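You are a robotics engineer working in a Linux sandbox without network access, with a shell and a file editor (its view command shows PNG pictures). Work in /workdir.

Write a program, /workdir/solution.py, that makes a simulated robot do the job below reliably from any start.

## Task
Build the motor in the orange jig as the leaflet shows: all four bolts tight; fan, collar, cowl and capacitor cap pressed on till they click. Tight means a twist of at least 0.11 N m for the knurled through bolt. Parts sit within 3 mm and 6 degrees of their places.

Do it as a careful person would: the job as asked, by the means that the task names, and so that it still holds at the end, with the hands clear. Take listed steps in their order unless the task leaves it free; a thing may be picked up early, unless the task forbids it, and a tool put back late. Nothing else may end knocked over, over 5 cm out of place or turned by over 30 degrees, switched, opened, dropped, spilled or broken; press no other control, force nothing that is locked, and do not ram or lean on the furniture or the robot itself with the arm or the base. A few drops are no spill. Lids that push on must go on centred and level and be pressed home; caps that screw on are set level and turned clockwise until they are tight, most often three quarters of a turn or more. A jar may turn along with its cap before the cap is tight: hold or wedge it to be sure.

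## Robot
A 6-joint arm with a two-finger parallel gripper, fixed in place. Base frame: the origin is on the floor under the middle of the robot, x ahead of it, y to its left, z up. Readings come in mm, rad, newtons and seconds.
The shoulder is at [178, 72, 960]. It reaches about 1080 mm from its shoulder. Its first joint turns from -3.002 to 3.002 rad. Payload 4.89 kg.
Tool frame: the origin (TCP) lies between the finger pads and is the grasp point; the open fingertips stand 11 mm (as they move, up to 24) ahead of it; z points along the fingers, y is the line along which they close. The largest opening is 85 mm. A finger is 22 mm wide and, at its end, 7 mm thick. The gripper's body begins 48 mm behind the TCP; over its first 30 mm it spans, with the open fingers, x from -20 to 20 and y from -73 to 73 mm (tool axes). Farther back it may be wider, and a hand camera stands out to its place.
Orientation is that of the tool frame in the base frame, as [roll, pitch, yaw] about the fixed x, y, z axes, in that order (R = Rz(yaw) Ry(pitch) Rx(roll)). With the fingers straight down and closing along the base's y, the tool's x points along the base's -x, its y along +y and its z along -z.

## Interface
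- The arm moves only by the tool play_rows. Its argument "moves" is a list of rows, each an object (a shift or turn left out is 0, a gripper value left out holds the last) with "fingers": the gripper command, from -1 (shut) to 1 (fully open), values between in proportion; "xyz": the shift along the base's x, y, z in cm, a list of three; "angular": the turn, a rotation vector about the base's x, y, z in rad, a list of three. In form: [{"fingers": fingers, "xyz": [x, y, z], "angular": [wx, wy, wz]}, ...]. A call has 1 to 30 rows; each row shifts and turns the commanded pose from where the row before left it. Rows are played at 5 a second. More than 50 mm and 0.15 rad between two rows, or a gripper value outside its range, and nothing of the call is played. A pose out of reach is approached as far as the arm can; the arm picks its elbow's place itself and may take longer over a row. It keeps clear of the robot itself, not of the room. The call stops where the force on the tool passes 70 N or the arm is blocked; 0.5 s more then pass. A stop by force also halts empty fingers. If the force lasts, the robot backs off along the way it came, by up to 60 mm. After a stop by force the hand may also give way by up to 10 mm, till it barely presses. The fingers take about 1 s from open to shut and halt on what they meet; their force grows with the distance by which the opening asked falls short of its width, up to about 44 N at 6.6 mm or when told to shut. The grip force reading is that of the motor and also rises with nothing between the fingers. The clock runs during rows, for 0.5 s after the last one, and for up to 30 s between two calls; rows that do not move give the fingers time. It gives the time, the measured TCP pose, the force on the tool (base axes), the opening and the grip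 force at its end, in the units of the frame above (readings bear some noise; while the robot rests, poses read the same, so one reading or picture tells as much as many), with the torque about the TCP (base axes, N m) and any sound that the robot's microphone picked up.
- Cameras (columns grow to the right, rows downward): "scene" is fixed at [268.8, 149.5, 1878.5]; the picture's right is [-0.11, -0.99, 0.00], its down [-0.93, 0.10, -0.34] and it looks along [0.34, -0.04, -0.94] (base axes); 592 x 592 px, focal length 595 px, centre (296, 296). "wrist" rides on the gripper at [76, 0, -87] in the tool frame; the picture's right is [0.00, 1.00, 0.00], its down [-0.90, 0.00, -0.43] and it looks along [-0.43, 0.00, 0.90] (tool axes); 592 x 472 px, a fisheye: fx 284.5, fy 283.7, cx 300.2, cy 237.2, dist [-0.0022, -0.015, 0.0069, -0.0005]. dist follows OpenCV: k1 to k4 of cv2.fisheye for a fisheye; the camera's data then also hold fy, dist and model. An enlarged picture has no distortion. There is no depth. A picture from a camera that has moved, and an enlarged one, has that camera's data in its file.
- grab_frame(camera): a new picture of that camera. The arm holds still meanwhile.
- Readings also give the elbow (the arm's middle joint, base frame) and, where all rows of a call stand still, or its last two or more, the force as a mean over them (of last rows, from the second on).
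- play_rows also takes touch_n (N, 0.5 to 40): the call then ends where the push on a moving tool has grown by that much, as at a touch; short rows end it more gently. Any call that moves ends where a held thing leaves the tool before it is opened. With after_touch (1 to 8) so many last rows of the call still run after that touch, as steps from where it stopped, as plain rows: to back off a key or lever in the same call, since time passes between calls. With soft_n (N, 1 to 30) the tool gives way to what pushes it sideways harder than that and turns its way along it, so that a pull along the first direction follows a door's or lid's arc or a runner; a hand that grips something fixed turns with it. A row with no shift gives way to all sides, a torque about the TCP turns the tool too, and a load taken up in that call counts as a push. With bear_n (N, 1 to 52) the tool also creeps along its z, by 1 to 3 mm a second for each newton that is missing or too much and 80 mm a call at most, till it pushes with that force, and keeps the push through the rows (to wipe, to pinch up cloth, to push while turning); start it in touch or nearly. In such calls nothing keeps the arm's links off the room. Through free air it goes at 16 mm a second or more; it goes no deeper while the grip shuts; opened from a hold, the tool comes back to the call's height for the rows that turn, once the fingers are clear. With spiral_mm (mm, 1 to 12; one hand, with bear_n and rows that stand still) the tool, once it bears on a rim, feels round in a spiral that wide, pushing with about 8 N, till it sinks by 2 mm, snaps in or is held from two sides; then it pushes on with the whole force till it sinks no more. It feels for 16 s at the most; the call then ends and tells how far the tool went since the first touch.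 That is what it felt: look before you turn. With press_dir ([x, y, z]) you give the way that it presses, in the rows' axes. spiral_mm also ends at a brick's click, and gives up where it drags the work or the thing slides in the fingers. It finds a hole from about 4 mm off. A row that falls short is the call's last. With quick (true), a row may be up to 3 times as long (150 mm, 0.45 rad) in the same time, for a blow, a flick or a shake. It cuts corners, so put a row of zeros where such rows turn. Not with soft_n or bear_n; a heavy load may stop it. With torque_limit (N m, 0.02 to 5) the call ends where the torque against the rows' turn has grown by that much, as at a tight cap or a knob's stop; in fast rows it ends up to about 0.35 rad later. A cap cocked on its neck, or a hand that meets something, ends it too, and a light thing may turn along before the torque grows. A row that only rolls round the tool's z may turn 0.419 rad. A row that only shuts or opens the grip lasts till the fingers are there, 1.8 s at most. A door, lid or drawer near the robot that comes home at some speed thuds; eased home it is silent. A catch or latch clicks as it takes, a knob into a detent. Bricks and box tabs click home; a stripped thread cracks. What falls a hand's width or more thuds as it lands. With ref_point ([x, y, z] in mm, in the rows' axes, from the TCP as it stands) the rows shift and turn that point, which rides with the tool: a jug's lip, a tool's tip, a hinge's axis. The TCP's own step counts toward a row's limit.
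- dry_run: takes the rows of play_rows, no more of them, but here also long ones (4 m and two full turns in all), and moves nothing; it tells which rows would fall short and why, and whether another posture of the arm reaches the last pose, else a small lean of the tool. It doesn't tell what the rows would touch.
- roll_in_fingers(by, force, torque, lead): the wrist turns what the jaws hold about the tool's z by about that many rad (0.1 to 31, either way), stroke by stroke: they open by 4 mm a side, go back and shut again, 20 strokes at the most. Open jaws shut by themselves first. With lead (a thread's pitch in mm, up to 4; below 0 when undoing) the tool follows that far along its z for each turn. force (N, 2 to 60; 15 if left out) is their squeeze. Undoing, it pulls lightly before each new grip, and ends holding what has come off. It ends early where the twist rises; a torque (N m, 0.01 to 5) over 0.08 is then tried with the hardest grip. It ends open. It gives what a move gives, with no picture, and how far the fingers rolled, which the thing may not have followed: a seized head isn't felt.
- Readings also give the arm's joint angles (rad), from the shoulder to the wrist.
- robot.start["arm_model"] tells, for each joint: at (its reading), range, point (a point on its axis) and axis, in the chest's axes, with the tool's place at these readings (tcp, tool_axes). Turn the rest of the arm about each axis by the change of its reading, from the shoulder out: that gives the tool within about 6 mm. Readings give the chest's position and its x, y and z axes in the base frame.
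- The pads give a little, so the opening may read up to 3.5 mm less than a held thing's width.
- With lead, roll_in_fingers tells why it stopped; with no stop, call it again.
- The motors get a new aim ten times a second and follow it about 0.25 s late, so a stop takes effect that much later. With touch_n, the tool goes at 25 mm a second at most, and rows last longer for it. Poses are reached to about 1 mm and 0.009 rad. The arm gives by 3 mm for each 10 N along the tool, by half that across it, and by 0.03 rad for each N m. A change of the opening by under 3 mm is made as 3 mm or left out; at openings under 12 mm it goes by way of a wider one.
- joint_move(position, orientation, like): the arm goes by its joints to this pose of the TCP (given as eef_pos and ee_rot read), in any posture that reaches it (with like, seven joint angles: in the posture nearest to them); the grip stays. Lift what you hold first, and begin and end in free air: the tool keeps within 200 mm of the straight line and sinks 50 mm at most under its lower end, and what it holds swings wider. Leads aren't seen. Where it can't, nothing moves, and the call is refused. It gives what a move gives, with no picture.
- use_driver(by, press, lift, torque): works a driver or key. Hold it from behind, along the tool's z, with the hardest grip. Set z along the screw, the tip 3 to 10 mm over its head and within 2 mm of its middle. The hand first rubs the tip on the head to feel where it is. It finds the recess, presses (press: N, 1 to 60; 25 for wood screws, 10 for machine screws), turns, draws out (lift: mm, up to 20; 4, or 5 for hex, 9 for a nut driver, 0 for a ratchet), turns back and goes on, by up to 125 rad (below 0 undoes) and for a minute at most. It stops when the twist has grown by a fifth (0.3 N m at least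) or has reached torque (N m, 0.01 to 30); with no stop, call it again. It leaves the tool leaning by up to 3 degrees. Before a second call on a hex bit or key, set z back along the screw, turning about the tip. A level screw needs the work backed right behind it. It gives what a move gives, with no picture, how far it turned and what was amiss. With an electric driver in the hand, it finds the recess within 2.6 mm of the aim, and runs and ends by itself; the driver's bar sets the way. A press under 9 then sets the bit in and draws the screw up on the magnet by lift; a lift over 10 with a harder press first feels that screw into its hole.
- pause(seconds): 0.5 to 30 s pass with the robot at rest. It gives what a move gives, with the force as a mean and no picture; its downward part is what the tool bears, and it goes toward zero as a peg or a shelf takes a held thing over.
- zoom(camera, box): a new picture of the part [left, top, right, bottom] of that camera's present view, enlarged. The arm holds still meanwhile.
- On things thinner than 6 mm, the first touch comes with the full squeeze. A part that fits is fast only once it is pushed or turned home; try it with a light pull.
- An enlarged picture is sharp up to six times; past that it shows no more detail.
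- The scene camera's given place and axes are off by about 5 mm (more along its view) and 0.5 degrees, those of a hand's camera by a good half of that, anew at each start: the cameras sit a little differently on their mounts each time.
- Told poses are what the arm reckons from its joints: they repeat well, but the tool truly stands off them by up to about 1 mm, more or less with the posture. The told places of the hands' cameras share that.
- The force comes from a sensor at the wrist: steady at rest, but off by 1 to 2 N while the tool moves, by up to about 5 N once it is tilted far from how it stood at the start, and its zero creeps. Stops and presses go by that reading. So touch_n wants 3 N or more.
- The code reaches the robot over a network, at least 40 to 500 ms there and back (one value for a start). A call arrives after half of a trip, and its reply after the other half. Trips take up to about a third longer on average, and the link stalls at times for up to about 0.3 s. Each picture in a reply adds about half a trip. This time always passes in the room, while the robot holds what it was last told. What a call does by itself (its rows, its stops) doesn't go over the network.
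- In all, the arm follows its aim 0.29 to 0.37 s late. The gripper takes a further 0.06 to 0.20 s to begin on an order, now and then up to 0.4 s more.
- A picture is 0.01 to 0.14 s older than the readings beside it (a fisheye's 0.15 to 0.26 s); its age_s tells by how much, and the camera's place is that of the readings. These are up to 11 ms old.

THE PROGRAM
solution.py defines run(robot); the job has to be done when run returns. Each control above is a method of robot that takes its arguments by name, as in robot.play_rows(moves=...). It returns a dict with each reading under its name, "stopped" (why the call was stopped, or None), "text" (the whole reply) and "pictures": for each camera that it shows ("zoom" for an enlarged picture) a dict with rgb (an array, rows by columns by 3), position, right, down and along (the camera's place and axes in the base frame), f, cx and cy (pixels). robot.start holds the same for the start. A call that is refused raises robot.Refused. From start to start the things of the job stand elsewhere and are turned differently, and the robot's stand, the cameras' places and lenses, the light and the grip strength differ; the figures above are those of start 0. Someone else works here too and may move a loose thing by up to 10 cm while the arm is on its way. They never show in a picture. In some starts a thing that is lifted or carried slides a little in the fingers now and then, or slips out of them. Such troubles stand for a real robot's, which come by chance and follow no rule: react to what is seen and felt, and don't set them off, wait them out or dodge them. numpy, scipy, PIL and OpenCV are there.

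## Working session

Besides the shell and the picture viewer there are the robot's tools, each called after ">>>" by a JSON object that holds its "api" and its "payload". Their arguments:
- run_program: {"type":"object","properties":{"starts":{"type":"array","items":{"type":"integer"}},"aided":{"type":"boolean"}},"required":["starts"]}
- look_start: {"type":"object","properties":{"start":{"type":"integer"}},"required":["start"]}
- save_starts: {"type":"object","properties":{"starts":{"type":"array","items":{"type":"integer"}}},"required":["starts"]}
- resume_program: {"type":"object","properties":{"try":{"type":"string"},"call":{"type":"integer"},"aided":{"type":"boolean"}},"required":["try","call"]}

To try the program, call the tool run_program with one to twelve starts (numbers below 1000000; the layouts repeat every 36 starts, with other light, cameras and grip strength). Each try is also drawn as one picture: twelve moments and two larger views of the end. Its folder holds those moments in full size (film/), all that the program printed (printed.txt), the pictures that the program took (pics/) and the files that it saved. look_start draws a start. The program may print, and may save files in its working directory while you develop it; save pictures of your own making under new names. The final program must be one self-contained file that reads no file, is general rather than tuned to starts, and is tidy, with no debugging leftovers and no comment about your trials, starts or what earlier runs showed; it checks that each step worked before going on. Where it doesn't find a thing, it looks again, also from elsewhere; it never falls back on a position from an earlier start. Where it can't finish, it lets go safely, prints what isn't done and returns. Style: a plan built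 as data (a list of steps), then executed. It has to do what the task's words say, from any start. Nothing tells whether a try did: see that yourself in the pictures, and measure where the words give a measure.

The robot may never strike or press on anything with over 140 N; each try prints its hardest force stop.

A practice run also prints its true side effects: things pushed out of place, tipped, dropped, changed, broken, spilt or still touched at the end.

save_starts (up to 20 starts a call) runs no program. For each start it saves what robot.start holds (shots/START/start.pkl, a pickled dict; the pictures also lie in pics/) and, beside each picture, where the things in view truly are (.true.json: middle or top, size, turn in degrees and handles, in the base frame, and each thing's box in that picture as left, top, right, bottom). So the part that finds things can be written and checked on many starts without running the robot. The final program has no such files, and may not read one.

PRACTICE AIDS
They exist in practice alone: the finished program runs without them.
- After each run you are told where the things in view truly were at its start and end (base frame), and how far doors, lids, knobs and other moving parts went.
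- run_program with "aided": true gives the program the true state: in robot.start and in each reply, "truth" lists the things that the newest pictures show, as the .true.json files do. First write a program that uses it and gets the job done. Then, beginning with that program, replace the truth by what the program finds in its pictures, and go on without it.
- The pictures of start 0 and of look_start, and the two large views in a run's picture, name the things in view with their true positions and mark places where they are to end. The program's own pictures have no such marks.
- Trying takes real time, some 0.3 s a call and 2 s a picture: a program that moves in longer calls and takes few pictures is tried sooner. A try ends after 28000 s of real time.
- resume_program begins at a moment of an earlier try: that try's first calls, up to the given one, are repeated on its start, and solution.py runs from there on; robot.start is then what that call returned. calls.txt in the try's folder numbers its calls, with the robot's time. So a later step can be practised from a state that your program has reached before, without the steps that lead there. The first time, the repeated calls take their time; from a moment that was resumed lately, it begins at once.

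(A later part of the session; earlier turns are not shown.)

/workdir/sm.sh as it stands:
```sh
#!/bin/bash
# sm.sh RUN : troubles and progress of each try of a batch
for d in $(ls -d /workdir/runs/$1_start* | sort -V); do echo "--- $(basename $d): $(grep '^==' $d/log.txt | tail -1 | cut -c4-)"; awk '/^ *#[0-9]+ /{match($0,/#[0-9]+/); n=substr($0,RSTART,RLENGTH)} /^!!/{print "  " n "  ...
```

>>> {"api": "run_program", "payload": {"starts": [13,4,6,2,8,10,12,14,15,17,18,19], "aided": true}}

```text
start 13: the program ran to its end; ended at 625 s after 370 calls; force stops 0; side effects: none; picture: runs/032_start13/film.png
truly, at the start (base frame, mm): front end shield middle [279.0, 656.0, 749.0], turned 31.0 degrees; ball bearing middle [530.0, 703.0, 744.0], turned 93.0 degrees; teal motor stator middle [367.0, 856.0, 777.0], turned 130.0 degrees; motor rotor middle [508.0, 583.0, 767.0], turned -161.0 degrees; brass spacer sleeve middle [483.0, 479.0, 749.0], turned -41.0 degrees; ball bearing middle [665.0, 656.0, 744.0], turned 155.0 degrees; red fibre washer middle [641.0, 412.0, 755.0], turned -49.0 degrees; rear end shield middle [152.0, 749.0, 750.0], turned -11.0 degrees; white run capacitor middle [432.0, 428.0, 767.0], turned 60.0 degrees; knurled through bolt middle [676.0, 540.0, 790.0], turned -45.0 degrees; knurled through bolt middle [699.0, 518.0, 790.0], turned -45.0 degrees; knurled through bolt middle [721.0, 495.0, 790.0], turned -45.0 degrees; knurled through bolt middle [744.0, 472.0, 790.0], turned -45.0 degrees; white cooling fan middle [757.0, 341.0, 751.0], turned 141.0 degrees; black fan collar middle [749.0, 561.0, 744.0], turned 162.0 degrees; teal fan cowl middle [187.0, 983.0, 769.0], turned 116.0 degrees
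truly, at the end (base frame, mm): teal motor stator middle [468.0, 622.0, 819.0], turned -45.0 degrees; rear end shield middle [460.0, 629.0, 860.0], turned -45.0 degrees; knurled through bolt middle [676.0, 540.0, 790.0], turned -45.0 degrees; knurled through bolt middle [699.0, 518.0, 790.0], turned -45.0 degrees; knurled through bolt middle [721.0, 495.0, 790.0], turned -45.0 degrees; knurled through bolt middle [744.0, 472.0, 790.0], turned -45.0 degrees; white cooling fan middle [459.0, 630.0, 884.0], turned 171.0 degrees; teal fan cowl middle [460.0, 629.0, 882.0], turned 45.0 degrees; black capacitor cap middle [505.0, 586.0, 846.0], turned -46.0 degrees; washer rest middle [641.0, 412.0, 747.0], turned -49.0 degrees; motor leaflet middle [628.0, 897.0, 873.0], turned -49.0 degrees
rotor: the rotor does not sit right
The motor is built.

start 4: the program ran to its end; ended at 348 s after 206 calls; force stops 0; side effects: none; picture: runs/032_start4/film.png
truly, at the start (base frame, mm): front end shield middle [358.0, 458.0, 749.0], turned 20.0 degrees; ball bearing middle [702.0, 530.0, 744.0], turned -140.0 degrees; teal motor stator middle [371.0, 734.0, 777.0], turned 151.0 degrees; motor rotor middle [591.0, 585.0, 760.0], turned -52.0 degrees; brass spacer sleeve middle [835.0, 381.0, 749.0], turned 102.0 degrees; ball bearing middle [476.0, 388.0, 744.0], turned 152.0 degrees; red fibre washer middle [714.0, 298.0, 755.0], turned -79.0 degrees; rear end shield middle [156.0, 676.0, 750.0], turned -73.0 degrees; white run capacitor middle [675.0, 380.0, 767.0], turned -177.0 degrees; knurled through bolt middle [711.0, 434.0, 790.0], turned -45.0 degrees; knurled through bolt middle [734.0, 412.0, 790.0], turned -45.0 degrees; knurled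 through bolt middle [757.0, 389.0, 790.0], turned -45.0 degrees; knurled through bolt middle [779.0, 366.0, 790.0], turned -45.0 degrees; white cooling fan middle [448.0, 614.0, 751.0], turned -127.0 degrees; black fan collar middle [570.0, 292.0, 744.0], turned -14.0 degrees; teal fan cowl middle [266.0, 861.0, 769.0], turned 131.0 degrees
truly, at the end (base frame, mm): front end shield middle [495.0, 523.0, 783.0], turned 45.0 degrees; ball bearing middle [702.0, 530.0, 744.0], turned -140.0 degrees; teal motor stator middle [502.0, 515.0, 819.0], turned -45.0 degrees; motor rotor middle [494.0, 523.0, 826.0], turned 146.0 degrees; brass spacer sleeve middle [685.0, 562.0, 749.0], turned 115.0 degrees; red fibre washer middle [714.0, 298.0, 755.0], turned -79.0 degrees; rear end shield middle [156.0, 676.0, 750.0], turned -73.0 degrees; white run capacitor middle [675.0, 380.0, 767.0], turned -177.0 degrees; knurled through bolt middle [711.0, 434.0, 790.0], turned -45.0 degrees; knurled through bolt middle [734.0, 412.0, 790.0], turned -45.0 degrees; knurled through bolt middle [757.0, 389.0, 790.0], turned -45.0 degrees; knurled through bolt middle [779.0, 366.0, 790.0], turned -45.0 degrees; white cooling fan middle [448.0, 614.0, 751.0], turned -127.0 degrees; black fan collar middle [570.0, 292.0, 744.0], turned -14.0 degrees; teal fan cowl middle [266.0, 861.0, 769.0], turned 131.0 degrees; black capacitor cap middle [887.0, 313.0, 747.0], turned -19.0 degrees
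sleeve: a part slipped out of the fingers
sleeve: there is no room to take the sleeve
sleeve: there is no room to take the sleeve
sleeve: there is no room to take the sleeve
sleeve: there is no room to take the sleeve
sleeve: there is no room to take the sleeve
sleeve: there is no room to take the sleeve
Not done: sleeve, rear bearing, washer, rear shield, fan, collar, cowl, capacitor, capacitor cap, hands clear

start 6: the program ran to its end; ended at 614 s after 364 calls; force stops 0; side effects: none; picture: runs/032_start6/film.png
truly, at the start (base frame, mm): front end shield middle [212.0, 623.0, 749.0], turned -120.0 degrees; ball bearing middle [538.0, 416.0, 744.0], turned -101.0 degrees; teal motor stator middle [460.0, 667.0, 777.0], turned -75.0 degrees; motor rotor middle [485.0, 505.0, 766.0], turned -35.0 degrees; brass spacer sleeve middle [703.0, 152.0, 749.0], turned 98.0 degrees; ball bearing middle [598.0, 473.0, 744.0], turned 0.0 degrees; red fibre washer middle [653.0, 185.0, 755.0], turned -60.0 degrees; rear end shield middle [181.0, 879.0, 750.0], turned -136.0 degrees; white run capacitor middle [678.0, 409.0, 767.0], turned 16.0 degrees; knurled through bolt middle [711.0, 434.0, 790.0], turned -45.0 degrees; knurled through bolt middle [734.0, 412.0, 790.0], turned -45.0 degrees; knurled through bolt middle [757.0, 389.0, 790.0], turned -45.0 degrees; knurled through bolt middle [779.0, 366.0, 790.0], turned -45.0 degrees; white cooling fan middle [646.0, 318.0, 751.0], turned 29.0 degrees; black fan collar middle [583.0, 624.0, 744.0], turned 48.0 degrees; teal fan cowl middle [313.0, 746.0, 769.0], turned -21.0 degrees
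truly, at the end (base frame, mm): front end shield middle [495.0, 523.0, 783.0], turned -135.0 degrees; teal motor stator middle [504.0, 515.0, 819.0], turned -45.0 degrees; rear end shield middle [496.0, 523.0, 860.0], turned -135.0 degrees; white run capacitor middle [569.0, 476.0, 755.0], turned 49.0 degrees; knurled through bolt middle [711.0, 434.0, 790.0], turned -45.0 degrees; knurled through bolt middle [734.0, 412.0, 790.0], turned -45.0 degrees; knurled through bolt middle [757.0, 389.0, 790.0], turned -45.0 degrees; knurled through bolt middle [779.0, 366.0, 790.0], turned -45.0 degrees; white cooling fan middle [495.0, 524.0, 884.0], turned 59.0 degrees; teal fan cowl middle [496.0, 523.0, 882.0], turned -45.0 degrees; black capacitor cap middle [782.0, 250.0, 747.0], turned -170.0 degrees
front bearing: the bearing is not where it was
capacitor: a part slipped out of the fingers
capacitor: there is no room to take the capacitor
capacitor: there is no room to take the capacitor
capacitor: there is no room to take the capacitor
capacitor: there is no room to take the capacitor
capacitor: there is no room to take the capacitor
capacitor: there is no room to take the capacitor
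Not done: capacitor, capacitor cap, hands clear

start 2: the program ran to its end; ended at 2538 s after 982 calls; force stops 0; side effects: none; picture: runs/032_start2/film.png
truly, at the start (base frame, mm): front end shield middle [194.0, 552.0, 749.0], turned -23.0 degrees; ball bearing middle [531.0, 398.0, 744.0], turned -77.0 degrees; teal motor stator middle [368.0, 638.0, 777.0], turned -141.0 degrees; motor rotor middle [756.0, 184.0, 760.0], turned 180.0 degrees; brass spacer sleeve middle [309.0, 378.0, 749.0], turned 90.0 degrees; ball bearing middle [784.0, 491.0, 744.0], turned -70.0 degrees; red fibre washer middle [534.0, 228.0, 755.0], turned -58.0 degrees; rear end shield middle [241.0, 732.0, 750.0], turned 76.0 degrees; white run capacitor middle [440.0, 333.0, 767.0], turned 81.0 degrees; knurled through bolt middle [640.0, 434.0, 790.0], turned -45.0 degrees; knurled through bolt middle [663.0, 412.0, 790.0], turned -45.0 degrees; knurled through bolt middle [686.0, 389.0, 790.0], turned -45.0 degrees; knurled through bolt middle [708.0, 367.0, 790.0], turned -45.0 degrees; white cooling fan middle [617.0, 309.0, 751.0], turned 14.0 degrees; black fan collar middle [501.0, 646.0, 744.0], turned -86.0 degrees; teal fan cowl middle [207.0, 937.0, 769.0], turned 51.0 degrees
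truly, at the end (base frame, mm): teal motor stator middle [433.0, 515.0, 819.0], turned -45.0 degrees; rear end shield middle [425.0, 523.0, 860.0], turned 45.0 degrees; knurled through bolt middle [640.0, 434.0, 790.0], turned -45.0 degrees; knurled through bolt middle [663.0, 412.0, 790.0], turned -45.0 degrees; knurled through bolt middle [686.0, 389.0, 790.0], turned -45.0 degrees; knurled through bolt middle [708.0, 367.0, 790.0], turned -45.0 degrees; white cooling fan middle [425.0, 523.0, 884.0], turned 44.0 degrees; teal fan cowl middle [425.0, 523.0, 882.0], turned 45.0 degrees; black capacitor cap middle [470.0, 479.0, 846.0], turned 136.0 degrees; motor leaflet middle [651.0, 741.0, 873.0], turned -48.0 degrees; washer rest middle [534.0, 228.0, 747.0], turned -58.0 degrees
rotor: a part slipped out of the fingers
rotor: not to be seen: rotor
rotor: not to be seen: rotor
rotor: not to be seen: rotor
rotor: not to be seen: rotor
collar: the collar is not where it was
capacitor cap: a part slipped out of the fingers
The motor is built.

start 8: the program ran to its end; ended at 638 s after 297 calls; force stops 0; side effects: none; picture: runs/032_start8/film.png
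truly, at the start (base frame, mm): front end shield middle [455.0, 592.0, 749.0], turned -18.0 degrees; ball bearing middle [726.0, 348.0, 744.0], turned -161.0 degrees; teal motor stator middle [537.0, 713.0, 777.0], turned -62.0 degrees; motor rotor middle [536.0, 381.0, 760.0], turned -178.0 degrees; brass spacer sleeve middle [684.0, 539.0, 749.0], turned 141.0 degrees; ball bearing middle [660.0, 308.0, 744.0], turned -70.0 degrees; red fibre washer middle [785.0, 226.0, 755.0], turned -56.0 degrees; rear end shield middle [307.0, 668.0, 750.0], turned 169.0 degrees; white run capacitor middle [416.0, 428.0, 767.0], turned -88.0 degrees; knurled through bolt middle [782.0, 434.0, 790.0], turned -45.0 degrees; knurled through bolt middle [805.0, 412.0, 790.0], turned -45.0 degrees; knurled through bolt middle [827.0, 389.0, 790.0], turned -45.0 degrees; knurled through bolt middle [850.0, 366.0, 790.0], turned -45.0 degrees; white cooling fan middle [858.0, 177.0, 751.0], turned -42.0 degrees; black fan collar middle [784.0, 356.0, 744.0], turned 47.0 degrees; teal fan cowl middle [360.0, 821.0, 769.0], turned 132.0 degrees
truly, at the end (base frame, mm): front end shield middle [566.0, 523.0, 783.0], turned -45.0 degrees; teal motor stator middle [574.0, 515.0, 819.0], turned -45.0 degrees; motor rotor middle [566.0, 523.0, 826.0], turned 129.0 degrees; rear end shield middle [566.0, 523.0, 860.0], turned 135.0 degrees; white run capacitor middle [416.0, 428.0, 767.0], turned -88.0 degrees; knurled through bolt middle [646.0, 439.0, 745.0], turned 76.0 degrees; knurled through bolt middle [805.0, 412.0, 790.0], turned -45.0 degrees; knurled through bolt middle [827.0, 389.0, 790.0], turned -45.0 degrees; knurled through bolt middle [850.0, 366.0, 790.0], turned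 -45.0 degrees; white cooling fan middle [858.0, 177.0, 751.0], turned -42.0 degrees; black fan collar middle [784.0, 356.0, 744.0], turned 47.0 degrees; teal fan cowl middle [360.0, 821.0, 769.0], turned 132.0 degrees; black capacitor cap middle [812.0, 302.0, 747.0], turned -5.0 degrees; washer rest middle [785.0, 226.0, 747.0], turned -56.0 degrees
bolt 1: a part slipped out of the fingers
bolt 1: there is no room to take the bolt
bolt 1: there is no room to take the bolt
bolt 1: there is no room to take the bolt
bolt 1: there is no room to take the bolt
bolt 1: there is no room to take the bolt
bolt 1: there is no room to take the bolt
Not done: bolt 1, bolt 2, bolt 3, bolt 4, hands clear

start 10: the program ran to its end; ended at 954 s after 488 calls; force stops 0; side effects: none; picture: runs/032_start10/film.png
truly, at the start (base frame, mm): front end shield middle [158.0, 565.0, 749.0], turned 116.0 degrees; ball bearing middle [347.0, 474.0, 744.0], turned 18.0 degrees; teal motor stator middle [309.0, 636.0, 777.0], turned 26.0 degrees; motor rotor middle [695.0, 202.0, 760.0], turned 80.0 degrees; brass spacer sleeve middle [492.0, 257.0, 749.0], turned 124.0 degrees; ball bearing middle [593.0, 284.0, 744.0], turned 98.0 degrees; red fibre washer middle [572.0, 172.0, 755.0], turned -50.0 degrees; rear end shield middle [83.0, 733.0, 750.0], turned -84.0 degrees; white run capacitor middle [630.0, 323.0, 767.0], turned 91.0 degrees; knurled through bolt middle [641.0, 434.0, 790.0], turned -45.0 degrees; knurled through bolt middle [663.0, 412.0, 790.0], turned -45.0 degrees; knurled through bolt middle [686.0, 389.0, 790.0], turned -45.0 degrees; knurled through bolt middle [709.0, 366.0, 790.0], turned -45.0 degrees; white cooling fan middle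 [391.0, 387.0, 751.0], turned 150.0 degrees; black fan collar middle [657.0, 519.0, 744.0], turned 38.0 degrees; teal fan cowl middle [359.0, 874.0, 769.0], turned -128.0 degrees
truly, at the end (base frame, mm): front end shield middle [425.0, 523.0, 783.0], turned 135.0 degrees; teal motor stator middle [432.0, 516.0, 819.0], turned -45.0 degrees; rear end shield middle [425.0, 524.0, 860.0], turned -135.0 degrees; white run capacitor middle [469.0, 479.0, 818.0], turned -148.0 degrees; knurled through bolt middle [641.0, 434.0, 790.0], turned -45.0 degrees; knurled through bolt middle [663.0, 412.0, 790.0], turned -45.0 degrees; knurled through bolt middle [686.0, 389.0, 790.0], turned -45.0 degrees; knurled through bolt middle [709.0, 366.0, 790.0], turned -45.0 degrees; white cooling fan middle [425.0, 524.0, 884.0], turned 154.0 degrees; teal fan cowl middle [425.0, 524.0, 882.0], turned -135.0 degrees; black capacitor cap middle [469.0, 479.0, 846.0], turned 167.0 degrees; motor leaflet middle [681.0, 740.0, 873.0], turned -47.0 degrees; washer rest middle [572.0, 172.0, 747.0], turned -50.0 degrees
front bearing: a part slipped out of the fingers
stator: a part slipped out of the fingers
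rear shield: a part slipped out of the fingers
rear shield: a part slipped out of the fingers
fan: a part slipped out of the fingers
collar: a part slipped out of the fingers
cowl: a part slipped out of the fingers
The motor is built.

start 12: the program ran to its end; ended at 551 s after 337 calls; force stops 1, the hardest at 70 N; side effects: none; picture: runs/032_start12/film.png
truly, at the start (base frame, mm): front end shield middle [405.0, 464.0, 749.0], turned 33.0 degrees; ball bearing middle [811.0, 211.0, 744.0], turned 20.0 degrees; teal motor stator middle [464.0, 631.0, 777.0], turned 13.0 degrees; motor rotor middle [616.0, 433.0, 760.0], turned -33.0 degrees; brass spacer sleeve middle [643.0, 88.0, 749.0], turned -50.0 degrees; ball bearing middle [858.0, 487.0, 744.0], turned -86.0 degrees; red fibre washer middle [687.0, 158.0, 755.0], turned -68.0 degrees; rear end shield middle [256.0, 628.0, 750.0], turned -128.0 degrees; white run capacitor middle [741.0, 260.0, 767.0], turned 178.0 degrees; knurled through bolt middle [747.0, 399.0, 790.0], turned -45.0 degrees; knurled through bolt middle [769.0, 376.0, 790.0], turned -45.0 degrees; knurled through bolt middle [792.0, 354.0, 790.0], turned -45.0 degrees; knurled through bolt middle [815.0, 331.0, 790.0], turned -45.0 degrees; white cooling fan middle [530.0, 305.0, 751.0], turned 82.0 degrees; black fan collar middle [790.0, 459.0, 744.0], turned -3.0 degrees; teal fan cowl middle [167.0, 736.0, 769.0], turned 126.0 degrees
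truly, at the end (base frame, mm): front end shield middle [530.0, 487.0, 783.0], turned 45.0 degrees; ball bearing middle [530.0, 488.0, 858.0], turned -59.0 degrees; teal motor stator middle [538.0, 480.0, 819.0], turned -45.0 degrees; motor rotor middle [530.0, 488.0, 826.0], turned 130.0 degrees; brass spacer sleeve middle [530.0, 488.0, 844.0], turned -20.0 degrees; red fibre washer middle [541.0, 391.0, 741.0], turned 68.0 degrees; rear end shield middle [256.0, 628.0, 750.0], turned -128.0 degrees; white run capacitor middle [741.0, 260.0, 767.0], turned 178.0 degrees; knurled through bolt middle [747.0, 399.0, 790.0], turned -45.0 degrees; knurled through bolt middle [769.0, 376.0, 790.0], turned -45.0 degrees; knurled through bolt middle [792.0, 354.0, 790.0], turned -45.0 degrees; knurled through bolt middle [815.0, 331.0, 790.0], turned -45.0 degrees; white cooling fan middle [530.0, 305.0, 751.0], turned 82.0 degrees; black fan collar middle [790.0, 459.0, 744.0], turned -3.0 degrees; teal fan cowl middle [167.0, 736.0, 769.0], turned 126.0 degrees; black capacitor cap middle [627.0, 321.0, 747.0], turned 142.0 degrees
rear bearing: a part slipped out of the fingers
washer: a part slipped out of the fingers
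washer: the fingers missed the washer
washer: the fingers missed the washer
washer: the fingers missed the washer
washer: the fingers missed the washer
washer: the fingers missed the washer
washer: the fingers missed the washer
Not done: washer, rear shield, fan, collar, cowl, capacitor, capacitor cap, hands clear

start 14: the program ran to its end; ended at 348 s after 185 calls; force stops 0; side effects: none; picture: runs/032_start14/film.png
truly, at the start (base frame, mm): front end shield middle [404.0, 578.0, 749.0], turned 85.0 degrees; ball bearing middle [435.0, 458.0, 744.0], turned -131.0 degrees; teal motor stator middle [462.0, 812.0, 777.0], turned 134.0 degrees; motor rotor middle [553.0, 451.0, 760.0], turned -139.0 degrees; brass spacer sleeve middle [840.0, 375.0, 749.0], turned -86.0 degrees; ball bearing middle [530.0, 383.0, 744.0], turned -128.0 degrees; red fibre washer middle [678.0, 364.0, 755.0], turned -19.0 degrees; rear end shield middle [205.0, 774.0, 750.0], turned -15.0 degrees; white run capacitor middle [660.0, 488.0, 767.0], turned 70.0 degrees; knurled through bolt middle [747.0, 540.0, 790.0], turned -45.0 degrees; knurled through bolt middle [769.0, 518.0, 790.0], turned -45.0 degrees; knurled through bolt middle [792.0, 495.0, 790.0], turned -45.0 degrees; knurled through bolt middle [815.0, 472.0, 790.0], turned -45.0 degrees; white cooling fan middle [762.0, 285.0, 751.0], turned 133.0 degrees; black fan collar middle [767.0, 409.0, 744.0], turned 73.0 degrees; teal fan cowl middle [333.0, 958.0, 769.0], turned -165.0 degrees
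truly, at the end (base frame, mm): front end shield middle [530.0, 630.0, 783.0], turned 45.0 degrees; teal motor stator middle [538.0, 623.0, 819.0], turned -45.0 degrees; motor rotor middle [530.0, 630.0, 826.0], turned 145.0 degrees; brass spacer sleeve middle [549.0, 514.0, 749.0], turned -85.0 degrees; ball bearing middle [530.0, 383.0, 744.0], turned -128.0 degrees; red fibre washer middle [678.0, 364.0, 755.0], turned -19.0 degrees; rear end shield middle [205.0, 774.0, 750.0], turned -15.0 degrees; white run capacitor middle [660.0, 488.0, 767.0], turned 70.0 degrees; knurled through bolt middle [747.0, 540.0, 790.0], turned -45.0 degrees; knurled through bolt middle [769.0, 518.0, 790.0], turned -45.0 degrees; knurled through bolt middle [792.0, 495.0, 790.0], turned -45.0 degrees; knurled through bolt middle [815.0, 472.0, 790.0], turned -45.0 degrees; white cooling fan middle [762.0, 285.0, 751.0], turned 133.0 degrees; black fan collar middle [767.0, 409.0, 744.0], turned 73.0 degrees; teal fan cowl middle [333.0, 958.0, 769.0], turned -165.0 degrees; black capacitor cap middle [733.0, 468.0, 747.0], turned -105.0 degrees
sleeve: a part slipped out of the fingers
sleeve: there is no room to take the sleeve
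sleeve: there is no room to take the sleeve
sleeve: there is no room to take the sleeve
sleeve: there is no room to take the sleeve
sleeve: there is no room to take the sleeve
sleeve: there is no room to take the sleeve
Not done: sleeve, rear bearing, washer, rear shield, fan, collar, cowl, capacitor, capacitor cap, hands clear

start 15: the program ran to its end; ended at 1430 s after 797 calls; force stops 0; side effects: mo fan on the floor; picture: runs/032_start15/film.png
truly, at the start (base frame, mm): front end shield middle [372.0, 636.0, 749.0], turned -149.0 degrees; ball bearing middle [647.0, 701.0, 744.0], turned 57.0 degrees; teal motor stator middle [448.0, 829.0, 777.0], turned 54.0 degrees; motor rotor middle [601.0, 432.0, 760.0], turned 117.0 degrees; brass spacer sleeve middle [648.0, 385.0, 749.0], turned 49.0 degrees; ball bearing middle [716.0, 435.0, 744.0], turned 31.0 degrees; red fibre washer middle [712.0, 285.0, 755.0], turned -18.0 degrees; rear end shield middle [272.0, 729.0, 750.0], turned -114.0 degrees; white run capacitor middle [620.0, 652.0, 767.0], turned -160.0 degrees; knurled through bolt middle [782.0, 505.0, 790.0], turned -45.0 degrees; knurled through bolt middle [805.0, 482.0, 790.0], turned -45.0 degrees; knurled through bolt middle [827.0, 460.0, 790.0], turned -45.0 degrees; knurled through bolt middle [850.0, 437.0, 790.0], turned -45.0 degrees; white cooling fan middle [437.0, 543.0, 751.0], turned -70.0 degrees; black fan collar middle [464.0, 430.0, 744.0], turned -135.0 degrees; teal fan cowl middle [345.0, 948.0, 769.0], turned 100.0 degrees
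truly, at the end (base frame, mm): front end shield middle [566.0, 594.0, 783.0], turned -135.0 degrees; teal motor stator middle [574.0, 586.0, 819.0], turned -45.0 degrees; motor rotor middle [566.0, 594.0, 826.0], turned 145.0 degrees; rear end shield middle [566.0, 594.0, 860.0], turned -135.0 degrees; white run capacitor middle [620.0, 652.0, 767.0], turned -160.0 degrees; knurled through bolt middle [782.0, 505.0, 790.0], turned -45.0 degrees; knurled through bolt middle [805.0, 482.0, 790.0], turned -45.0 degrees; knurled through bolt middle [827.0, 460.0, 790.0], turned -45.0 degrees; knurled through bolt middle [850.0, 437.0, 790.0], turned -45.0 degrees; white cooling fan middle [378.0, 253.0, 11.0], turned 106.0 degrees; black fan collar middle [464.0, 430.0, 744.0], turned -135.0 degrees; teal fan cowl middle [345.0, 948.0, 769.0], turned 100.0 degrees; black capacitor cap middle [634.0, 341.0, 747.0], turned -62.0 degrees
front shield: a part slipped out of the fingers
stator: a part slipped out of the fingers
fan: a part slipped out of the fingers
fan: not to be seen: fan
fan: not to be seen: fan
fan: not to be seen: fan
fan: not to be seen: fan
fan: not to be seen: fan
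fan: not to be seen: fan
Not done: fan, collar, cowl, capacitor, capacitor cap, hands clear

start 17: the program ran to its end; ended at 705 s after 357 calls; force stops 0; side effects: none; picture: runs/032_start17/film.png
truly, at the start (base frame, mm): front end shield middle [614.0, 425.0, 749.0], turned 25.0 degrees; ball bearing middle [438.0, 622.0, 744.0], turned -26.0 degrees; teal motor stator middle [558.0, 696.0, 777.0], turned 73.0 degrees; motor rotor middle [670.0, 323.0, 760.0], turned 135.0 degrees; brass spacer sleeve middle [756.0, 390.0, 749.0], turned -152.0 degrees; ball bearing middle [762.0, 152.0, 744.0], turned 13.0 degrees; red fibre washer middle [702.0, 246.0, 755.0], turned -50.0 degrees; rear end shield middle [332.0, 694.0, 750.0], turned 54.0 degrees; white run capacitor middle [806.0, 217.0, 767.0], turned 135.0 degrees; knurled through bolt middle [817.0, 470.0, 790.0], turned -45.0 degrees; knurled through bolt middle [840.0, 447.0, 790.0], turned -45.0 degrees; knurled through bolt middle [863.0, 425.0, 790.0], turned -45.0 degrees; knurled through bolt middle [885.0, 402.0, 790.0], turned -45.0 degrees; white cooling fan middle [715.0, 590.0, 751.0], turned 10.0 degrees; black fan collar middle [947.0, 500.0, 744.0], turned 98.0 degrees; teal fan cowl middle [512.0, 907.0, 769.0], turned -134.0 degrees
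truly, at the end (base frame, mm): teal motor stator middle [609.0, 551.0, 819.0], turned -45.0 degrees; rear end shield middle [602.0, 559.0, 860.0], turned 45.0 degrees; white run capacitor middle [646.0, 514.0, 818.0], turned -89.0 degrees; knurled through bolt middle [817.0, 470.0, 790.0], turned -45.0 degrees; knurled through bolt middle [840.0, 447.0, 790.0], turned -45.0 degrees; knurled through bolt middle [863.0, 425.0, 790.0], turned -45.0 degrees; knurled through bolt middle [885.0, 402.0, 790.0], turned -45.0 degrees; white cooling fan middle [601.0, 559.0, 884.0], turned -35.0 degrees; teal fan cowl middle [602.0, 559.0, 882.0], turned -135.0 degrees; black capacitor cap middle [646.0, 514.0, 846.0], turned -77.0 degrees; motor leaflet middle [847.0, 760.0, 873.0], turned -37.0 degrees; washer rest middle [702.0, 246.0, 747.0], turned -50.0 degrees
The motor is built.

start 18: the program ran to its end; ended at 601 s after 366 calls; force stops 0; side effects: none; picture: runs/032_start18/film.png
truly, at the start (base frame, mm): front end shield middle [437.0, 507.0, 749.0], turned -89.0 degrees; ball bearing middle [807.0, 288.0, 744.0], turned -131.0 degrees; teal motor stator middle [459.0, 710.0, 777.0], turned 73.0 degrees; motor rotor middle [666.0, 259.0, 760.0], turned 65.0 degrees; brass spacer sleeve middle [914.0, 262.0, 749.0], turned -128.0 degrees; ball bearing middle [788.0, 523.0, 744.0], turned 53.0 degrees; red fibre washer middle [722.0, 219.0, 755.0], turned -48.0 degrees; rear end shield middle [303.0, 600.0, 750.0], turned -97.0 degrees; white run capacitor middle [680.0, 565.0, 767.0], turned -129.0 degrees; knurled through bolt middle [817.0, 399.0, 790.0], turned -45.0 degrees; knurled through bolt middle [840.0, 376.0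, 790.0], turned -45.0 degrees; knurled through bolt middle [863.0, 354.0, 790.0], turned -45.0 degrees; knurled through bolt middle [885.0, 331.0, 790.0], turned -45.0 degrees; white cooling fan middle [681.0, 420.0, 751.0], turned 7.0 degrees; black fan collar middle [739.0, 347.0, 744.0], turned 46.0 degrees; teal fan cowl middle [332.0, 822.0, 769.0], turned -12.0 degrees
truly, at the end (base frame, mm): front end shield middle [602.0, 488.0, 783.0], turned -135.0 degrees; teal motor stator middle [610.0, 480.0, 819.0], turned -45.0 degrees; rear end shield middle [602.0, 488.0, 860.0], turned -135.0 degrees; white run capacitor middle [647.0, 444.0, 818.0], turned 81.0 degrees; knurled through bolt middle [817.0, 399.0, 790.0], turned -45.0 degrees; knurled through bolt middle [840.0, 376.0, 790.0], turned -45.0 degrees; knurled through bolt middle [863.0, 354.0, 790.0], turned -45.0 degrees; knurled through bolt middle [885.0, 331.0, 790.0], turned -45.0 degrees; white cooling fan middle [602.0, 487.0, 884.0], turned -100.0 degrees; teal fan cowl middle [602.0, 488.0, 882.0], turned -44.0 degrees; black capacitor cap middle [647.0, 444.0, 846.0], turned -171.0 degrees; motor leaflet middle [844.0, 671.0, 873.0], turned -44.0 degrees; washer rest middle [722.0, 219.0, 747.0], turned -48.0 degrees
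cowl: the cowl does not sit right
cowl: the cowl does not sit right
capacitor cap: a part slipped out of the fingers
The motor is built.

start 19: the program ran to its end; ended at 713 s after 355 calls; force stops 0; side effects: none; picture: runs/032_start19/film.png
truly, at the start (base frame, mm): front end shield middle [599.0, -48.0, 749.0], turned 7.0 degrees; ball bearing middle [656.0, -522.0, 744.0], turned 107.0 degrees; teal motor stator middle [780.0, -96.0, 777.0], turned 132.0 degrees; motor rotor middle [634.0, -282.0, 760.0], turned -94.0 degrees; brass spacer sleeve middle [693.0, -254.0, 749.0], turned 59.0 degrees; ball bearing middle [686.0, -405.0, 744.0], turned -127.0 degrees; red fibre washer middle [506.0, -494.0, 755.0], turned -66.0 degrees; rear end shield middle [601.0, 111.0, 750.0], turned -150.0 degrees; white run capacitor middle [623.0, -451.0, 767.0], turned 15.0 degrees; knurled through bolt middle [760.0, -396.0, 790.0], turned -90.0 degrees; knurled through bolt middle [760.0, -428.0, 790.0], turned -90.0 degrees; knurled through bolt middle [760.0, -460.0, 790.0], turned -90.0 degrees; knurled through bolt middle [760.0, -492.0, 790.0], turned -90.0 degrees; white cooling fan middle [548.0, -193.0, 751.0], turned -79.0 degrees; black fan collar middle [631.0, -367.0, 744.0], turned 83.0 degrees; teal fan cowl middle [851.0, 153.0, 769.0], turned -85.0 degrees
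truly, at the end (base frame, mm): teal motor stator middle [670.0, -192.0, 819.0], turned -90.0 degrees; rear end shield middle [670.0, -180.0, 860.0], turned -180.0 degrees; knurled through bolt middle [760.0, -396.0, 790.0], turned -90.0 degrees; knurled through bolt middle [760.0, -428.0, 790.0], turned -90.0 degrees; knurled through bolt middle [760.0, -460.0, 790.0], turned -90.0 degrees; knurled through bolt middle [760.0, -492.0, 790.0], turned -90.0 degrees; white cooling fan middle [670.0, -181.0, 884.0], turned -79.0 degrees; teal fan cowl middle [670.0, -180.0, 882.0], turned -90.0 degrees; black capacitor cap middle [671.0, -243.0, 846.0], turned 69.0 degrees; motor leaflet middle [986.0, -184.0, 873.0], turned -88.0 degrees; washer rest middle [506.0, -494.0, 747.0], turned -66.0 degrees
rotor upright in the rack: the rotor is not where it was
The motor is built.
```

```bash
cd /workdir && ./sm.sh 032
```

```text
--- 032_start2: hands clear at call 981, clock 2534.9, real 3659, cpu 1051
1   #156 rotor: a part slipped out of the fingers
4   #274 rotor: not to be seen: rotor
1   #873 collar: the collar is not where it was
1   #950 capacitor cap: a part slipped out of the fingers
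1   #982 The motor is built.
--- 032_start4: sleeve at call 179, clock 273.0, real 584, cpu 60
1   #188 sleeve: a part slipped out of the fingers
6   #200 sleeve: there is no room to take the sleeve
1   #206 Not done: sleeve, rear bearing, washer, rear shield, fan, collar, cowl, capacitor, capacitor cap, hands clear
--- 032_start6: capacitor at call 331, clock 528.0, real 1038, cpu 68
1   #146 front bearing: the bearing is not where it was
1   #341 capacitor: a part slipped out of the fingers
6   #358 capacitor: there is no room to take the capacitor
1   #364 Not done: capacitor, capacitor cap, hands clear
--- 032_start8: bolt 1 at call 218, clock 384.1, real 760, cpu 69
1   #227 bolt 1: a part slipped out of the fingers
6   #291 bolt 1: there is no room to take the bolt
1   #297 Not done: bolt 1, bolt 2, bolt 3, bolt 4, hands clear
--- 032_start10: hands clear at call 487, clock 950.9, real 1603, cpu 127
1   #122 front bearing: a part slipped out of the fingers
1   #155 stator: a part slipped out of the fingers
2   #283 rear shield: a part slipped out of the fingers
1   #329 fan: a part slipped out of the fingers
1   #373 collar: a part slipped out of the fingers
1   #418 cowl: a part slipped out of the fingers
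1   #488 The motor is built.
--- 032_start12: washer at call 233, clock 368.3, real 680, cpu 62
1   #212 rear bearing: a part slipped out of the fingers
1   #246 washer: a part slipped out of the fingers
6   #262 washer: the fingers missed the washer
1   #337 Not done: washer, rear shield, fan, collar, cowl, capacitor, capacitor cap, hands clear
--- 032_start13: hands clear at call 369, clock 622.5, real 1247, cpu 65
1   #179 rotor: the rotor does not sit right
1   #370 The motor is built.
--- 032_start14: sleeve at call 157, clock 257.9, real 497, cpu 47
1   #167 sleeve: a part slipped out of the fingers
6   #179 sleeve: there is no room to take the sleeve
1   #185 Not done: sleeve, rear bearing, washer, rear shield, fan, collar, cowl, capacitor, capacitor cap, hands clear
--- 032_start15: fan at call 322, clock 591.0, real 1052, cpu 133
1   #80 front shield: a part slipped out of the fingers
1   #148 stator: a part slipped out of the fingers
1   #335 fan: a part slipped out of the fingers
6   #412 fan: not to be seen: fan
1   #797 Not done: fan, collar, cowl, capacitor, capacitor cap, hands clear
--- 032_start17: hands clear at call 356, clock 701.9, real 1360, cpu 97
1   #357 The motor is built.
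--- 032_start18: hands clear at call 365, clock 598.7, real 1271, cpu 77
2   #269 cowl: the cowl does not sit right
1   #336 capacitor cap: a part slipped out of the fingers
1   #366 The motor is built.
--- 032_start19: hands clear at call 354, clock 709.4, real 1373, cpu 83
1   #133 rotor upright in the rack: the rotor is not where it was
1   #355 The motor is built.
```

```bash
cd /workdir && cat rv.py; for s in 4 14 6 8; do echo "--- $s"; awk '/dropped on purpose/{p=1} p' runs/032_start$s/log.txt | grep -v '^      #' | cut -c1-190 | head -14; done
```

```text
"""runview(run_dir, call) -> View with the calibrated camera; loadjob(run_dir, step)"""
import json,re,os
from devrun import *
def loadjob(run,step):
    job=pickle.load(open(f'/workdir/runs/{run}/j/{step}.pkl','rb'))[0]
    for t in job.bench.things if job.bench else []: t.__dict__.setdefault('turned',0.)
    return job
def runview(run,call,screens=()):
    d=f'/workdir/runs/{run}'
    zooms=[int(l.split()[0]) for l in open(d+'/calls.txt') if 'zoom' in l]
    f=sorted(glob.glob(d+'/pics/*_zoom.json'),key=lambda p:int(os.path.basename(p).split('_')[0]))[zooms.index(call)]
    pic=json.load(open(f)); pic['rgb']=cv2.imread(f[:-4]+'png')[:,:,::-1].copy()
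    pos=None
    for l in open(d+'/log.txt'):
        m=re.match(r'\s+#(\d+) \d+s .*?\[\s*(\S+)\s+(\S+)\s+(\S+)\s*\] F .* w (\S+)',l)
        if m and int(m.group(1))<call: pos=[float(m.group(k)) for k in (2,3,4)]; w=float(m.group(5))
    j0=loadjob(run,'jig'); j1=loadjob(run,'parts')
    tool=pose(pos,told_pose(pic)[:3,:3]@j0.eye.mount[:3,:3].T)
    return View(pic,tool@j1.eye.mount,[(tool,finger_solids(w)),*screens])
--- 4
   ** dropped on purpose at [624.64 562.79  31.36]
!! sleeve: a part slipped out of the fingers
   #194 scan sleeve: moved [ 16.52 -17.31 -30.3 ] [ 0.3 -0.3  1.5] share 0.94 at [793.1 350.4  17.7] ERR [ 101.8 -218.8    8.5] tilt 0
   #200 size sleeve: moved [ 8.17  1.91 -7.63] [11.9 -8.3 -3.6] share 0.53 at [801.2 352.3  10.1] ERR [ 109.7 -216.2   -1.5] tilt 0
   #200 size sleeve: moved [ 8.17  1.91 -7.63] [11.9 -8.3 -3.6] share 0.53 at [801.2 352.3  10.1] ERR [ 109.7 -216.2   -1.5] tilt 0
   #200 size sleeve: moved [ 8.17  1.91 -7.63] [11.9 -8.3 -3.6] share 0.53 at [801.2 352.3  10.1] ERR [ 109.7 -216.2   -1.5] tilt 0
!! sleeve: there is no room to take the sleeve
!! sleeve: there is no room to take the sleeve
!! sleeve: there is no room to take the sleeve
!! sleeve: there is no room to take the sleeve
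!! sleeve: there is no room to take the sleeve
!! sleeve: there is no room to take the sleeve
!! Not done: sleeve, rear bearing, washer, rear shield, fan, collar, cowl, capacitor, capacitor cap, hands clear
--- 14
   ** dropped on purpose at [540.67 559.82 135.74]
!! sleeve: a part slipped out of the fingers
   #173 scan sleeve: moved [ -8.8  -18.94  -2.05] [  4.6  12.7 174.6] share 0.78 at [686.8 362.1   6. ] ERR [ 140.8 -143.    -4.3] tilt 0
   #179 size sleeve: moved [ 9.53 -3.61 -7.68] [ 6.9 -0.4 -0.5] share 0.49 at [696.3 358.5  -1.7] ERR [ 150.4 -146.5  -10.8] tilt 0
   #179 size sleeve: moved [ 9.53 -3.61 -7.68] [ 6.9 -0.4 -0.5] share 0.49 at [696.3 358.5  -1.7] ERR [ 150.4 -146.5  -10.8] tilt 0
   #179 size sleeve: moved [ 9.53 -3.61 -7.68] [ 6.9 -0.4 -0.5] share 0.49 at [696.3 358.5  -1.7] ERR [ 150.4 -146.5  -10.8] tilt 0
!! sleeve: there is no room to take the sleeve
!! sleeve: there is no room to take the sleeve
!! sleeve: there is no room to take the sleeve
!! sleeve: there is no room to take the sleeve
!! sleeve: there is no room to take the sleeve
!! sleeve: there is no room to take the sleeve
!! Not done: sleeve, rear bearing, washer, rear shield, fan, collar, cowl, capacitor, capacitor cap, hands clear
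--- 6
   ** dropped on purpose at [579.96 458.58 101.45]
!! capacitor: a part slipped out of the fingers
   #347 scan capacitor: moved [-2.85  1.59  0.  ] [ 0.   0.  -0.3] share 0.30 at [532.2 757.3  18.5] ERR [-16.2 263.1   3.5] tilt 86
   #348 scan capacitor: moved [3.52 3.67 0.  ] [ 0.   0.  -2.1] share 0.11 at [635.8 510.5  12.5] ERR [82.6 12.  -2.5] tilt 86
   #349 scan capacitor: moved [ 0.83  0.86 -0.  ] [0. 0. 0.] share 0.21 at [540.1 474.3  52. ] ERR [-28.9  -1.7  64.5] tilt 86
   #352 scan capacitor: moved [-0.48  1.56 -5.48] [3.3 3.4 0.8] share 0.79 at [589.5 457.4  13. ] ERR [ 0.3 -0.1  0.3] tilt 86
   #358 size capacitor: moved [-0.24  0.35 -1.67] [0.5 0.2 0. ] share 0.62 at [589.3 457.8  11.4] ERR [ 0.1  0.3 -1.2] tilt 86
   #358 size capacitor: moved [-0.24  0.35 -1.67] [0.5 0.2 0. ] share 0.62 at [589.3 457.8  11.4] ERR [ 0.1  0.3 -1.2] tilt 86
   #358 size capacitor: moved [-0.24  0.35 -1.67] [0.5 0.2 0. ] share 0.62 at [589.3 457.8  11.4] ERR [ 0.1  0.3 -1.2] tilt 86
!! capacitor: there is no room to take the capacitor
!! capacitor: there is no room to take the capacitor
!! capacitor: there is no room to take the capacitor
!! capacitor: there is no room to take the capacitor
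!! capacitor: there is no room to take the capacitor
--- 8
   ** dropped on purpose at [654.44 474.31  84.91]
!! bolt 1: a part slipped out of the fingers
   #233 scan bolt: moved [-0.77 -1.71  0.  ] [-0.  -0.  -1.4] share 0.19 at [767.7 426.3   8.4] ERR [-66.9  50.1 -38.9] tilt 0
   #234 scan bolt: moved [-1.22  3.24 -0.  ] [-0.  -0.   0.1] share 0.35 at [559.6 866.2   8.4] ERR [-52.6 395.3   6.1] tilt 86
   #235 scan bolt: moved [ 8.64 -0.41 37.84] [ 5.4  0.9 -5.2] share 0.39 at [608.2 533.5  46.3] ERR [-38.6  48.   39.5] tilt 86
   #238 scan bolt: moved [-1.16 -1.82  0.  ] [-0.  -0.  -2.6] share 0.22 at [771.1 427.    2.4] ERR [-63.3  51.  -44.9] tilt 0
   #239 scan bolt: moved [-1.65 -4.45  0.  ] [-0.  -0.  -0.7] share 0.20 at [836.2 661.8  54.4] ERR [-13.8 261.5   7.1] tilt 0
   #240 scan bolt: moved [2.18 0.93 0.  ] [ 0.  -0.   0.6] share 0.32 at [644.2 532.6   2.4] ERR [-16.1  49.4   0.1] tilt 86
   #243 scan bolt: moved [-137.08  101.95   16.19] [-17.4   8.2 171.4] share 0.44 at [647.3 550.8  24.6] ERR [32.9 80.1 32.1] tilt 86
   #244 scan bolt: moved [-135.58  107.28   -0.58] [-12.7   8.2 173. ] share 0.45 at [649.6 554.4   1.9] ERR [35.6 83.3  7.4] tilt 86
   #245 scan bolt: moved [-0.25 -3.05 -0.  ] [ 0. -0. -2.] share 0.46 at [863.5 690.3  54.4] ERR [ 14.6 262.9   7.1] tilt 0
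   #248 scan bolt: moved [-120.71  122.23   30.23] [  -5.9    6.4 -176.3] share 0.54 at [652.  552.   32.7] ERR [38.9 80.2 25.7] tilt 86
   #249 scan bolt: moved [-7.48  1.09 -2.14] [ 4.4 -1.2  7.9] share 0.43 at [620.  526.3   0.3] ERR [-31.8  41.2  -5.7] tilt 86
   #252 scan bolt: moved [-137.73  122.25   -0.27] [  28.4  -40.3 -172.6] share 0.69 at [640.4 558.7   2.2] ERR [20.9 92.4 23.7] tilt 86
```

```bash
cd /workdir && awk '/== washer/{p=1} p' runs/032_start12/log.txt | cut -c1-200 | head -62
```

```text
== washer at call 233, clock 368.3, real 680, cpu 62
   grasp washer 0 0 24
      #234 373s play_  [687.3 159.1 833.2] F [-0.1, -0.1, 0.2] w 32.6  
   #235 locate washer: moved [-0.21  0.01 -0.17] [0. 0. 0.] share 0.77 at [686.9 158.   13.9] ERR [-0.1 -0.   0.7] tilt 0
      #236 374s play_  [686.8 156.8 789.2] F [0.1, 0.3, 0.8] w 32.6  
   #237 locate washer: moved [ 0.02 -0.44  0.  ] [-0. -0.  0.] share 0.67 at [686.9 157.6  13.9] ERR [-0.1 -0.4  0.7] tilt 0
      #238 376s play_  [686.9 158.8 789.6] F [0.0, -0.2, 0.5] w 32.6  
      #239 377s play_  [686.7 156.8 789.3] F [0.0, 0.1, 0.1] w 32.6  
      #240 378s play_  [687.5 157.6 789.2] F [0.5, -0.6, 0.2] w 32.6  
      #241 380s play_ {'touch_n': 7} [687.4 157.7 775.8] F [-0.3, -0.2, 0.6] w 32.6  
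      #242 381s play_  [687.4 157.7 775.6] F [-0.3, 0.1, 0.6] w 23.7  
      #243 382s play_  [687.1 157.9 790.2] F [0.1, -0.3, 0.0] w 23.7  
   #244 hold-loose washer: moved [ 0.17  0.16 -0.26] [ 0.3 -0.2  0.1] share 0.77 at [686.8 157.8  28.2] 
   #244 hold-loose washer: moved [ 0.04  0.13 -0.07] [0.2 0.  0. ] share 0.73 at [686.7 157.8  28.4] 
   #244 hold-loose washer: moved [ 3.39  1.   -5.26] [  3.5 -11.3   0.4] share 0.33 at [690.  158.7  23.2] 
   #244 hold-loose washer: moved [ 1.69  0.59 -3.91] [-0.9  3.8 -0. ] share 0.64 at [688.3 158.2  24.6] 
   #244 hold washer: moved [ 0.01  0.11 -0.03] [0.1 0.  0. ] share 0.70 at [686.7 157.8  28.4] ERR [-0.3 -0.2  0.3] tilt 0
      #245 387s play_  [541.4 466.  946.8] F [-0.1, 0.0, 0.7] w 37.4  
      #246 389s play_  [541.4 466.1 946.8] F [-0.1, -0.7, 0.6] w 0.0  
   ** dropped on purpose at [540.95 466.01 185.03]
!! washer: a part slipped out of the fingers
      #247 390s pause {'seconds': 1.0} [541.4 466.2 946.8] F [0.0, -0.6, 0.6] w 0.0  
      #248 392s play_  [541.4 466.1 946.8] F [-0.2, -0.5, 0.7] w 32.9  
      #249 393s play_  [541.4 466.1 976.8] F [-0.1, -0.4, 0.0] w 32.9  
      #250 396s play_  [ 527.8  485.8 1039.4] F [0.5, -0.1, 0.6] w 85.1  
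   #251 locate washer: moved [ 0.43  0.45 -0.05] [ 0. -0.  0.] share 0.27 at [531.  487.9 122.9] ERR [-156.   329.9   94.8] tilt 0
      #252 398s play_  [ 542.3  470.5 1005.8] F [0.0, -0.5, 1.3] w 85.1  
   #254 scan washer: moved [-0.44 -0.19  0.05] [-0. -0. -0.] share 0.79 at [540.  388.3   0. ] ERR [-147.   230.3  -28.1] tilt 0
   grasp washer 0.25 0 24
      #255 404s play_  [543.8 372.6 820. ] F [0.7, 0.0, 0.5] w 33.7  
   #256 locate washer: moved [ 0.16  0.18 -0.01] [ 0. -0.  0.] share 0.77 at [540.1 388.5   0. ] ERR [-146.9  230.5  -28.1] tilt 0
      #257 406s play_  [541.6 384.1 777.8] F [0.2, -0.3, 0.8] w 33.7  
   #258 locate washer: moved [ 0.16 -0.27  0.15] [ 0.1 -0.   0. ] share 0.74 at [540.3 388.2   0.2] ERR [-146.7  230.2  -28. ] tilt 0
      #259 407s play_ {'touch_n': 7} [540.7 386.7 768.4] F [0.4, 0.0, 1.0] w 33.7  
      #260 409s play_ {'touch_n': 3} [540.8 386.4 765.9] F [0.1, 0.0, 1.0] w 33.7 {'stopped in row 4': "the force on the tool changed by as much as was asked; the commanded pose now lies on the row's 
      #261 410s play_  [541.3 386.2 768.2] F [1.0, 0.2, 6.1] w 0.0  
      #262 412s play_  [541.3 386.2 768.3] F [0.4, 0.2, -0.1] w 32.9  
!! washer: the fingers missed the washer
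      #263 415s play_  [540.5 386.9 938.4] F [0.5, 0.0, 0.7] w 32.9  
      #264 419s play_  [ 542.6  392.  1005.8] F [-0.4, -0.2, 1.2] w 85.1  
   #266 scan washer: moved [-0.04 -0.11  0.09] [ 0. -0. -0.] share 0.79 at [539.7 388.9   0.1] ERR [-0.3 -0.1  0.9] tilt 180
   grasp washer 0.25 0 24
      #267 425s play_  [543.6 373.4 820.2] F [0.4, 0.2, 0.5] w 32.9  
   #268 locate washer: moved [ 0.37 -0.33  0.08] [ 0. -0.  0.] share 0.73 at [540.1 388.5   0.2] ERR [ 0.1 -0.5  1. ] tilt 180
      #269 427s play_  [541.3 384.8 777.4] F [-0.2, -0.4, 0.6] w 32.9  
   #270 locate washer: moved [ 0.11  0.14 -0.09] [ 0. -0. -0.] share 0.74 at [540.2 388.7   0.1] ERR [ 0.2 -0.3  0.9] tilt 180
      #271 428s play_ {'touch_n': 7} [540.8 386.2 768.1] F [-0.2, 0.5, 1.1] w 32.9  
      #272 430s play_ {'touch_n': 3} [541.1 386.3 766.1] F [0.6, 0.0, 1.1] w 32.9 {'stopped in row 4': "the force on the tool changed by as much as was asked; the commanded pose now lies on the row's 
      #273 432s play_  [541.3 386.  768.4] F [0.1, -0.7, 6.6] w 0.0  
      #274 433s play_  [541.3 386.  768.5] F [0.0, -0.2, 0.0] w 32.9  
!! washer: the fingers missed the washer
      #275 437s play_  [540.6 386.5 938.6] F [0.4, 0.0, -0.3] w 32.9  
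      #276 440s play_  [ 542.7  393.2 1006.3] F [0.4, -0.5, 0.8] w 85.1  
   #278 scan washer: moved [ 0.05 -0.2   0.09] [ 0. -0. -0.] share 0.79 at [540.4 389.3   0.1] ERR [0.4 0.3 0.9] tilt 180
   grasp washer 0.25 0 24
      #279 447s play_  [543.9 374.4 820. ] F [0.1, 0.1, 1.1] w 33.7  
   #280 locate washer: moved [-0.1  -0.06  0.13] [ 0. -0.  0.] share 0.75 at [540.3 389.2   0.2] ERR [0.3 0.2 1. ] tilt 180
      #281 448s play_  [542.4 384.7 776.8] F [0.0, 0.3, 0.7] w 33.7  
   #282 locate washer: moved [ 0.19  0.05 -0.47] [-0. -0. -0.] share 0.77 at [540.5 389.2  -0.3] ERR [0.5 0.2 0.6] tilt 180
      #283 450s play_  [541.3 384.1 777.1] F [0.2, -0.1, 0.8] w 33.7  
      #284 451s play_ {'touch_n': 7} [540.6 386.6 767.9] F [1.3, -0.4, 0.7] w 33.7  
      #285 452s play_ {'touch_n': 3} [540.6 386.8 765.9] F [0.2, 0.1, 0.9] w 33.7 {'stopped in row 4': "the force on the tool changed by as much as was asked; the commanded pose now lies on the row's 
```

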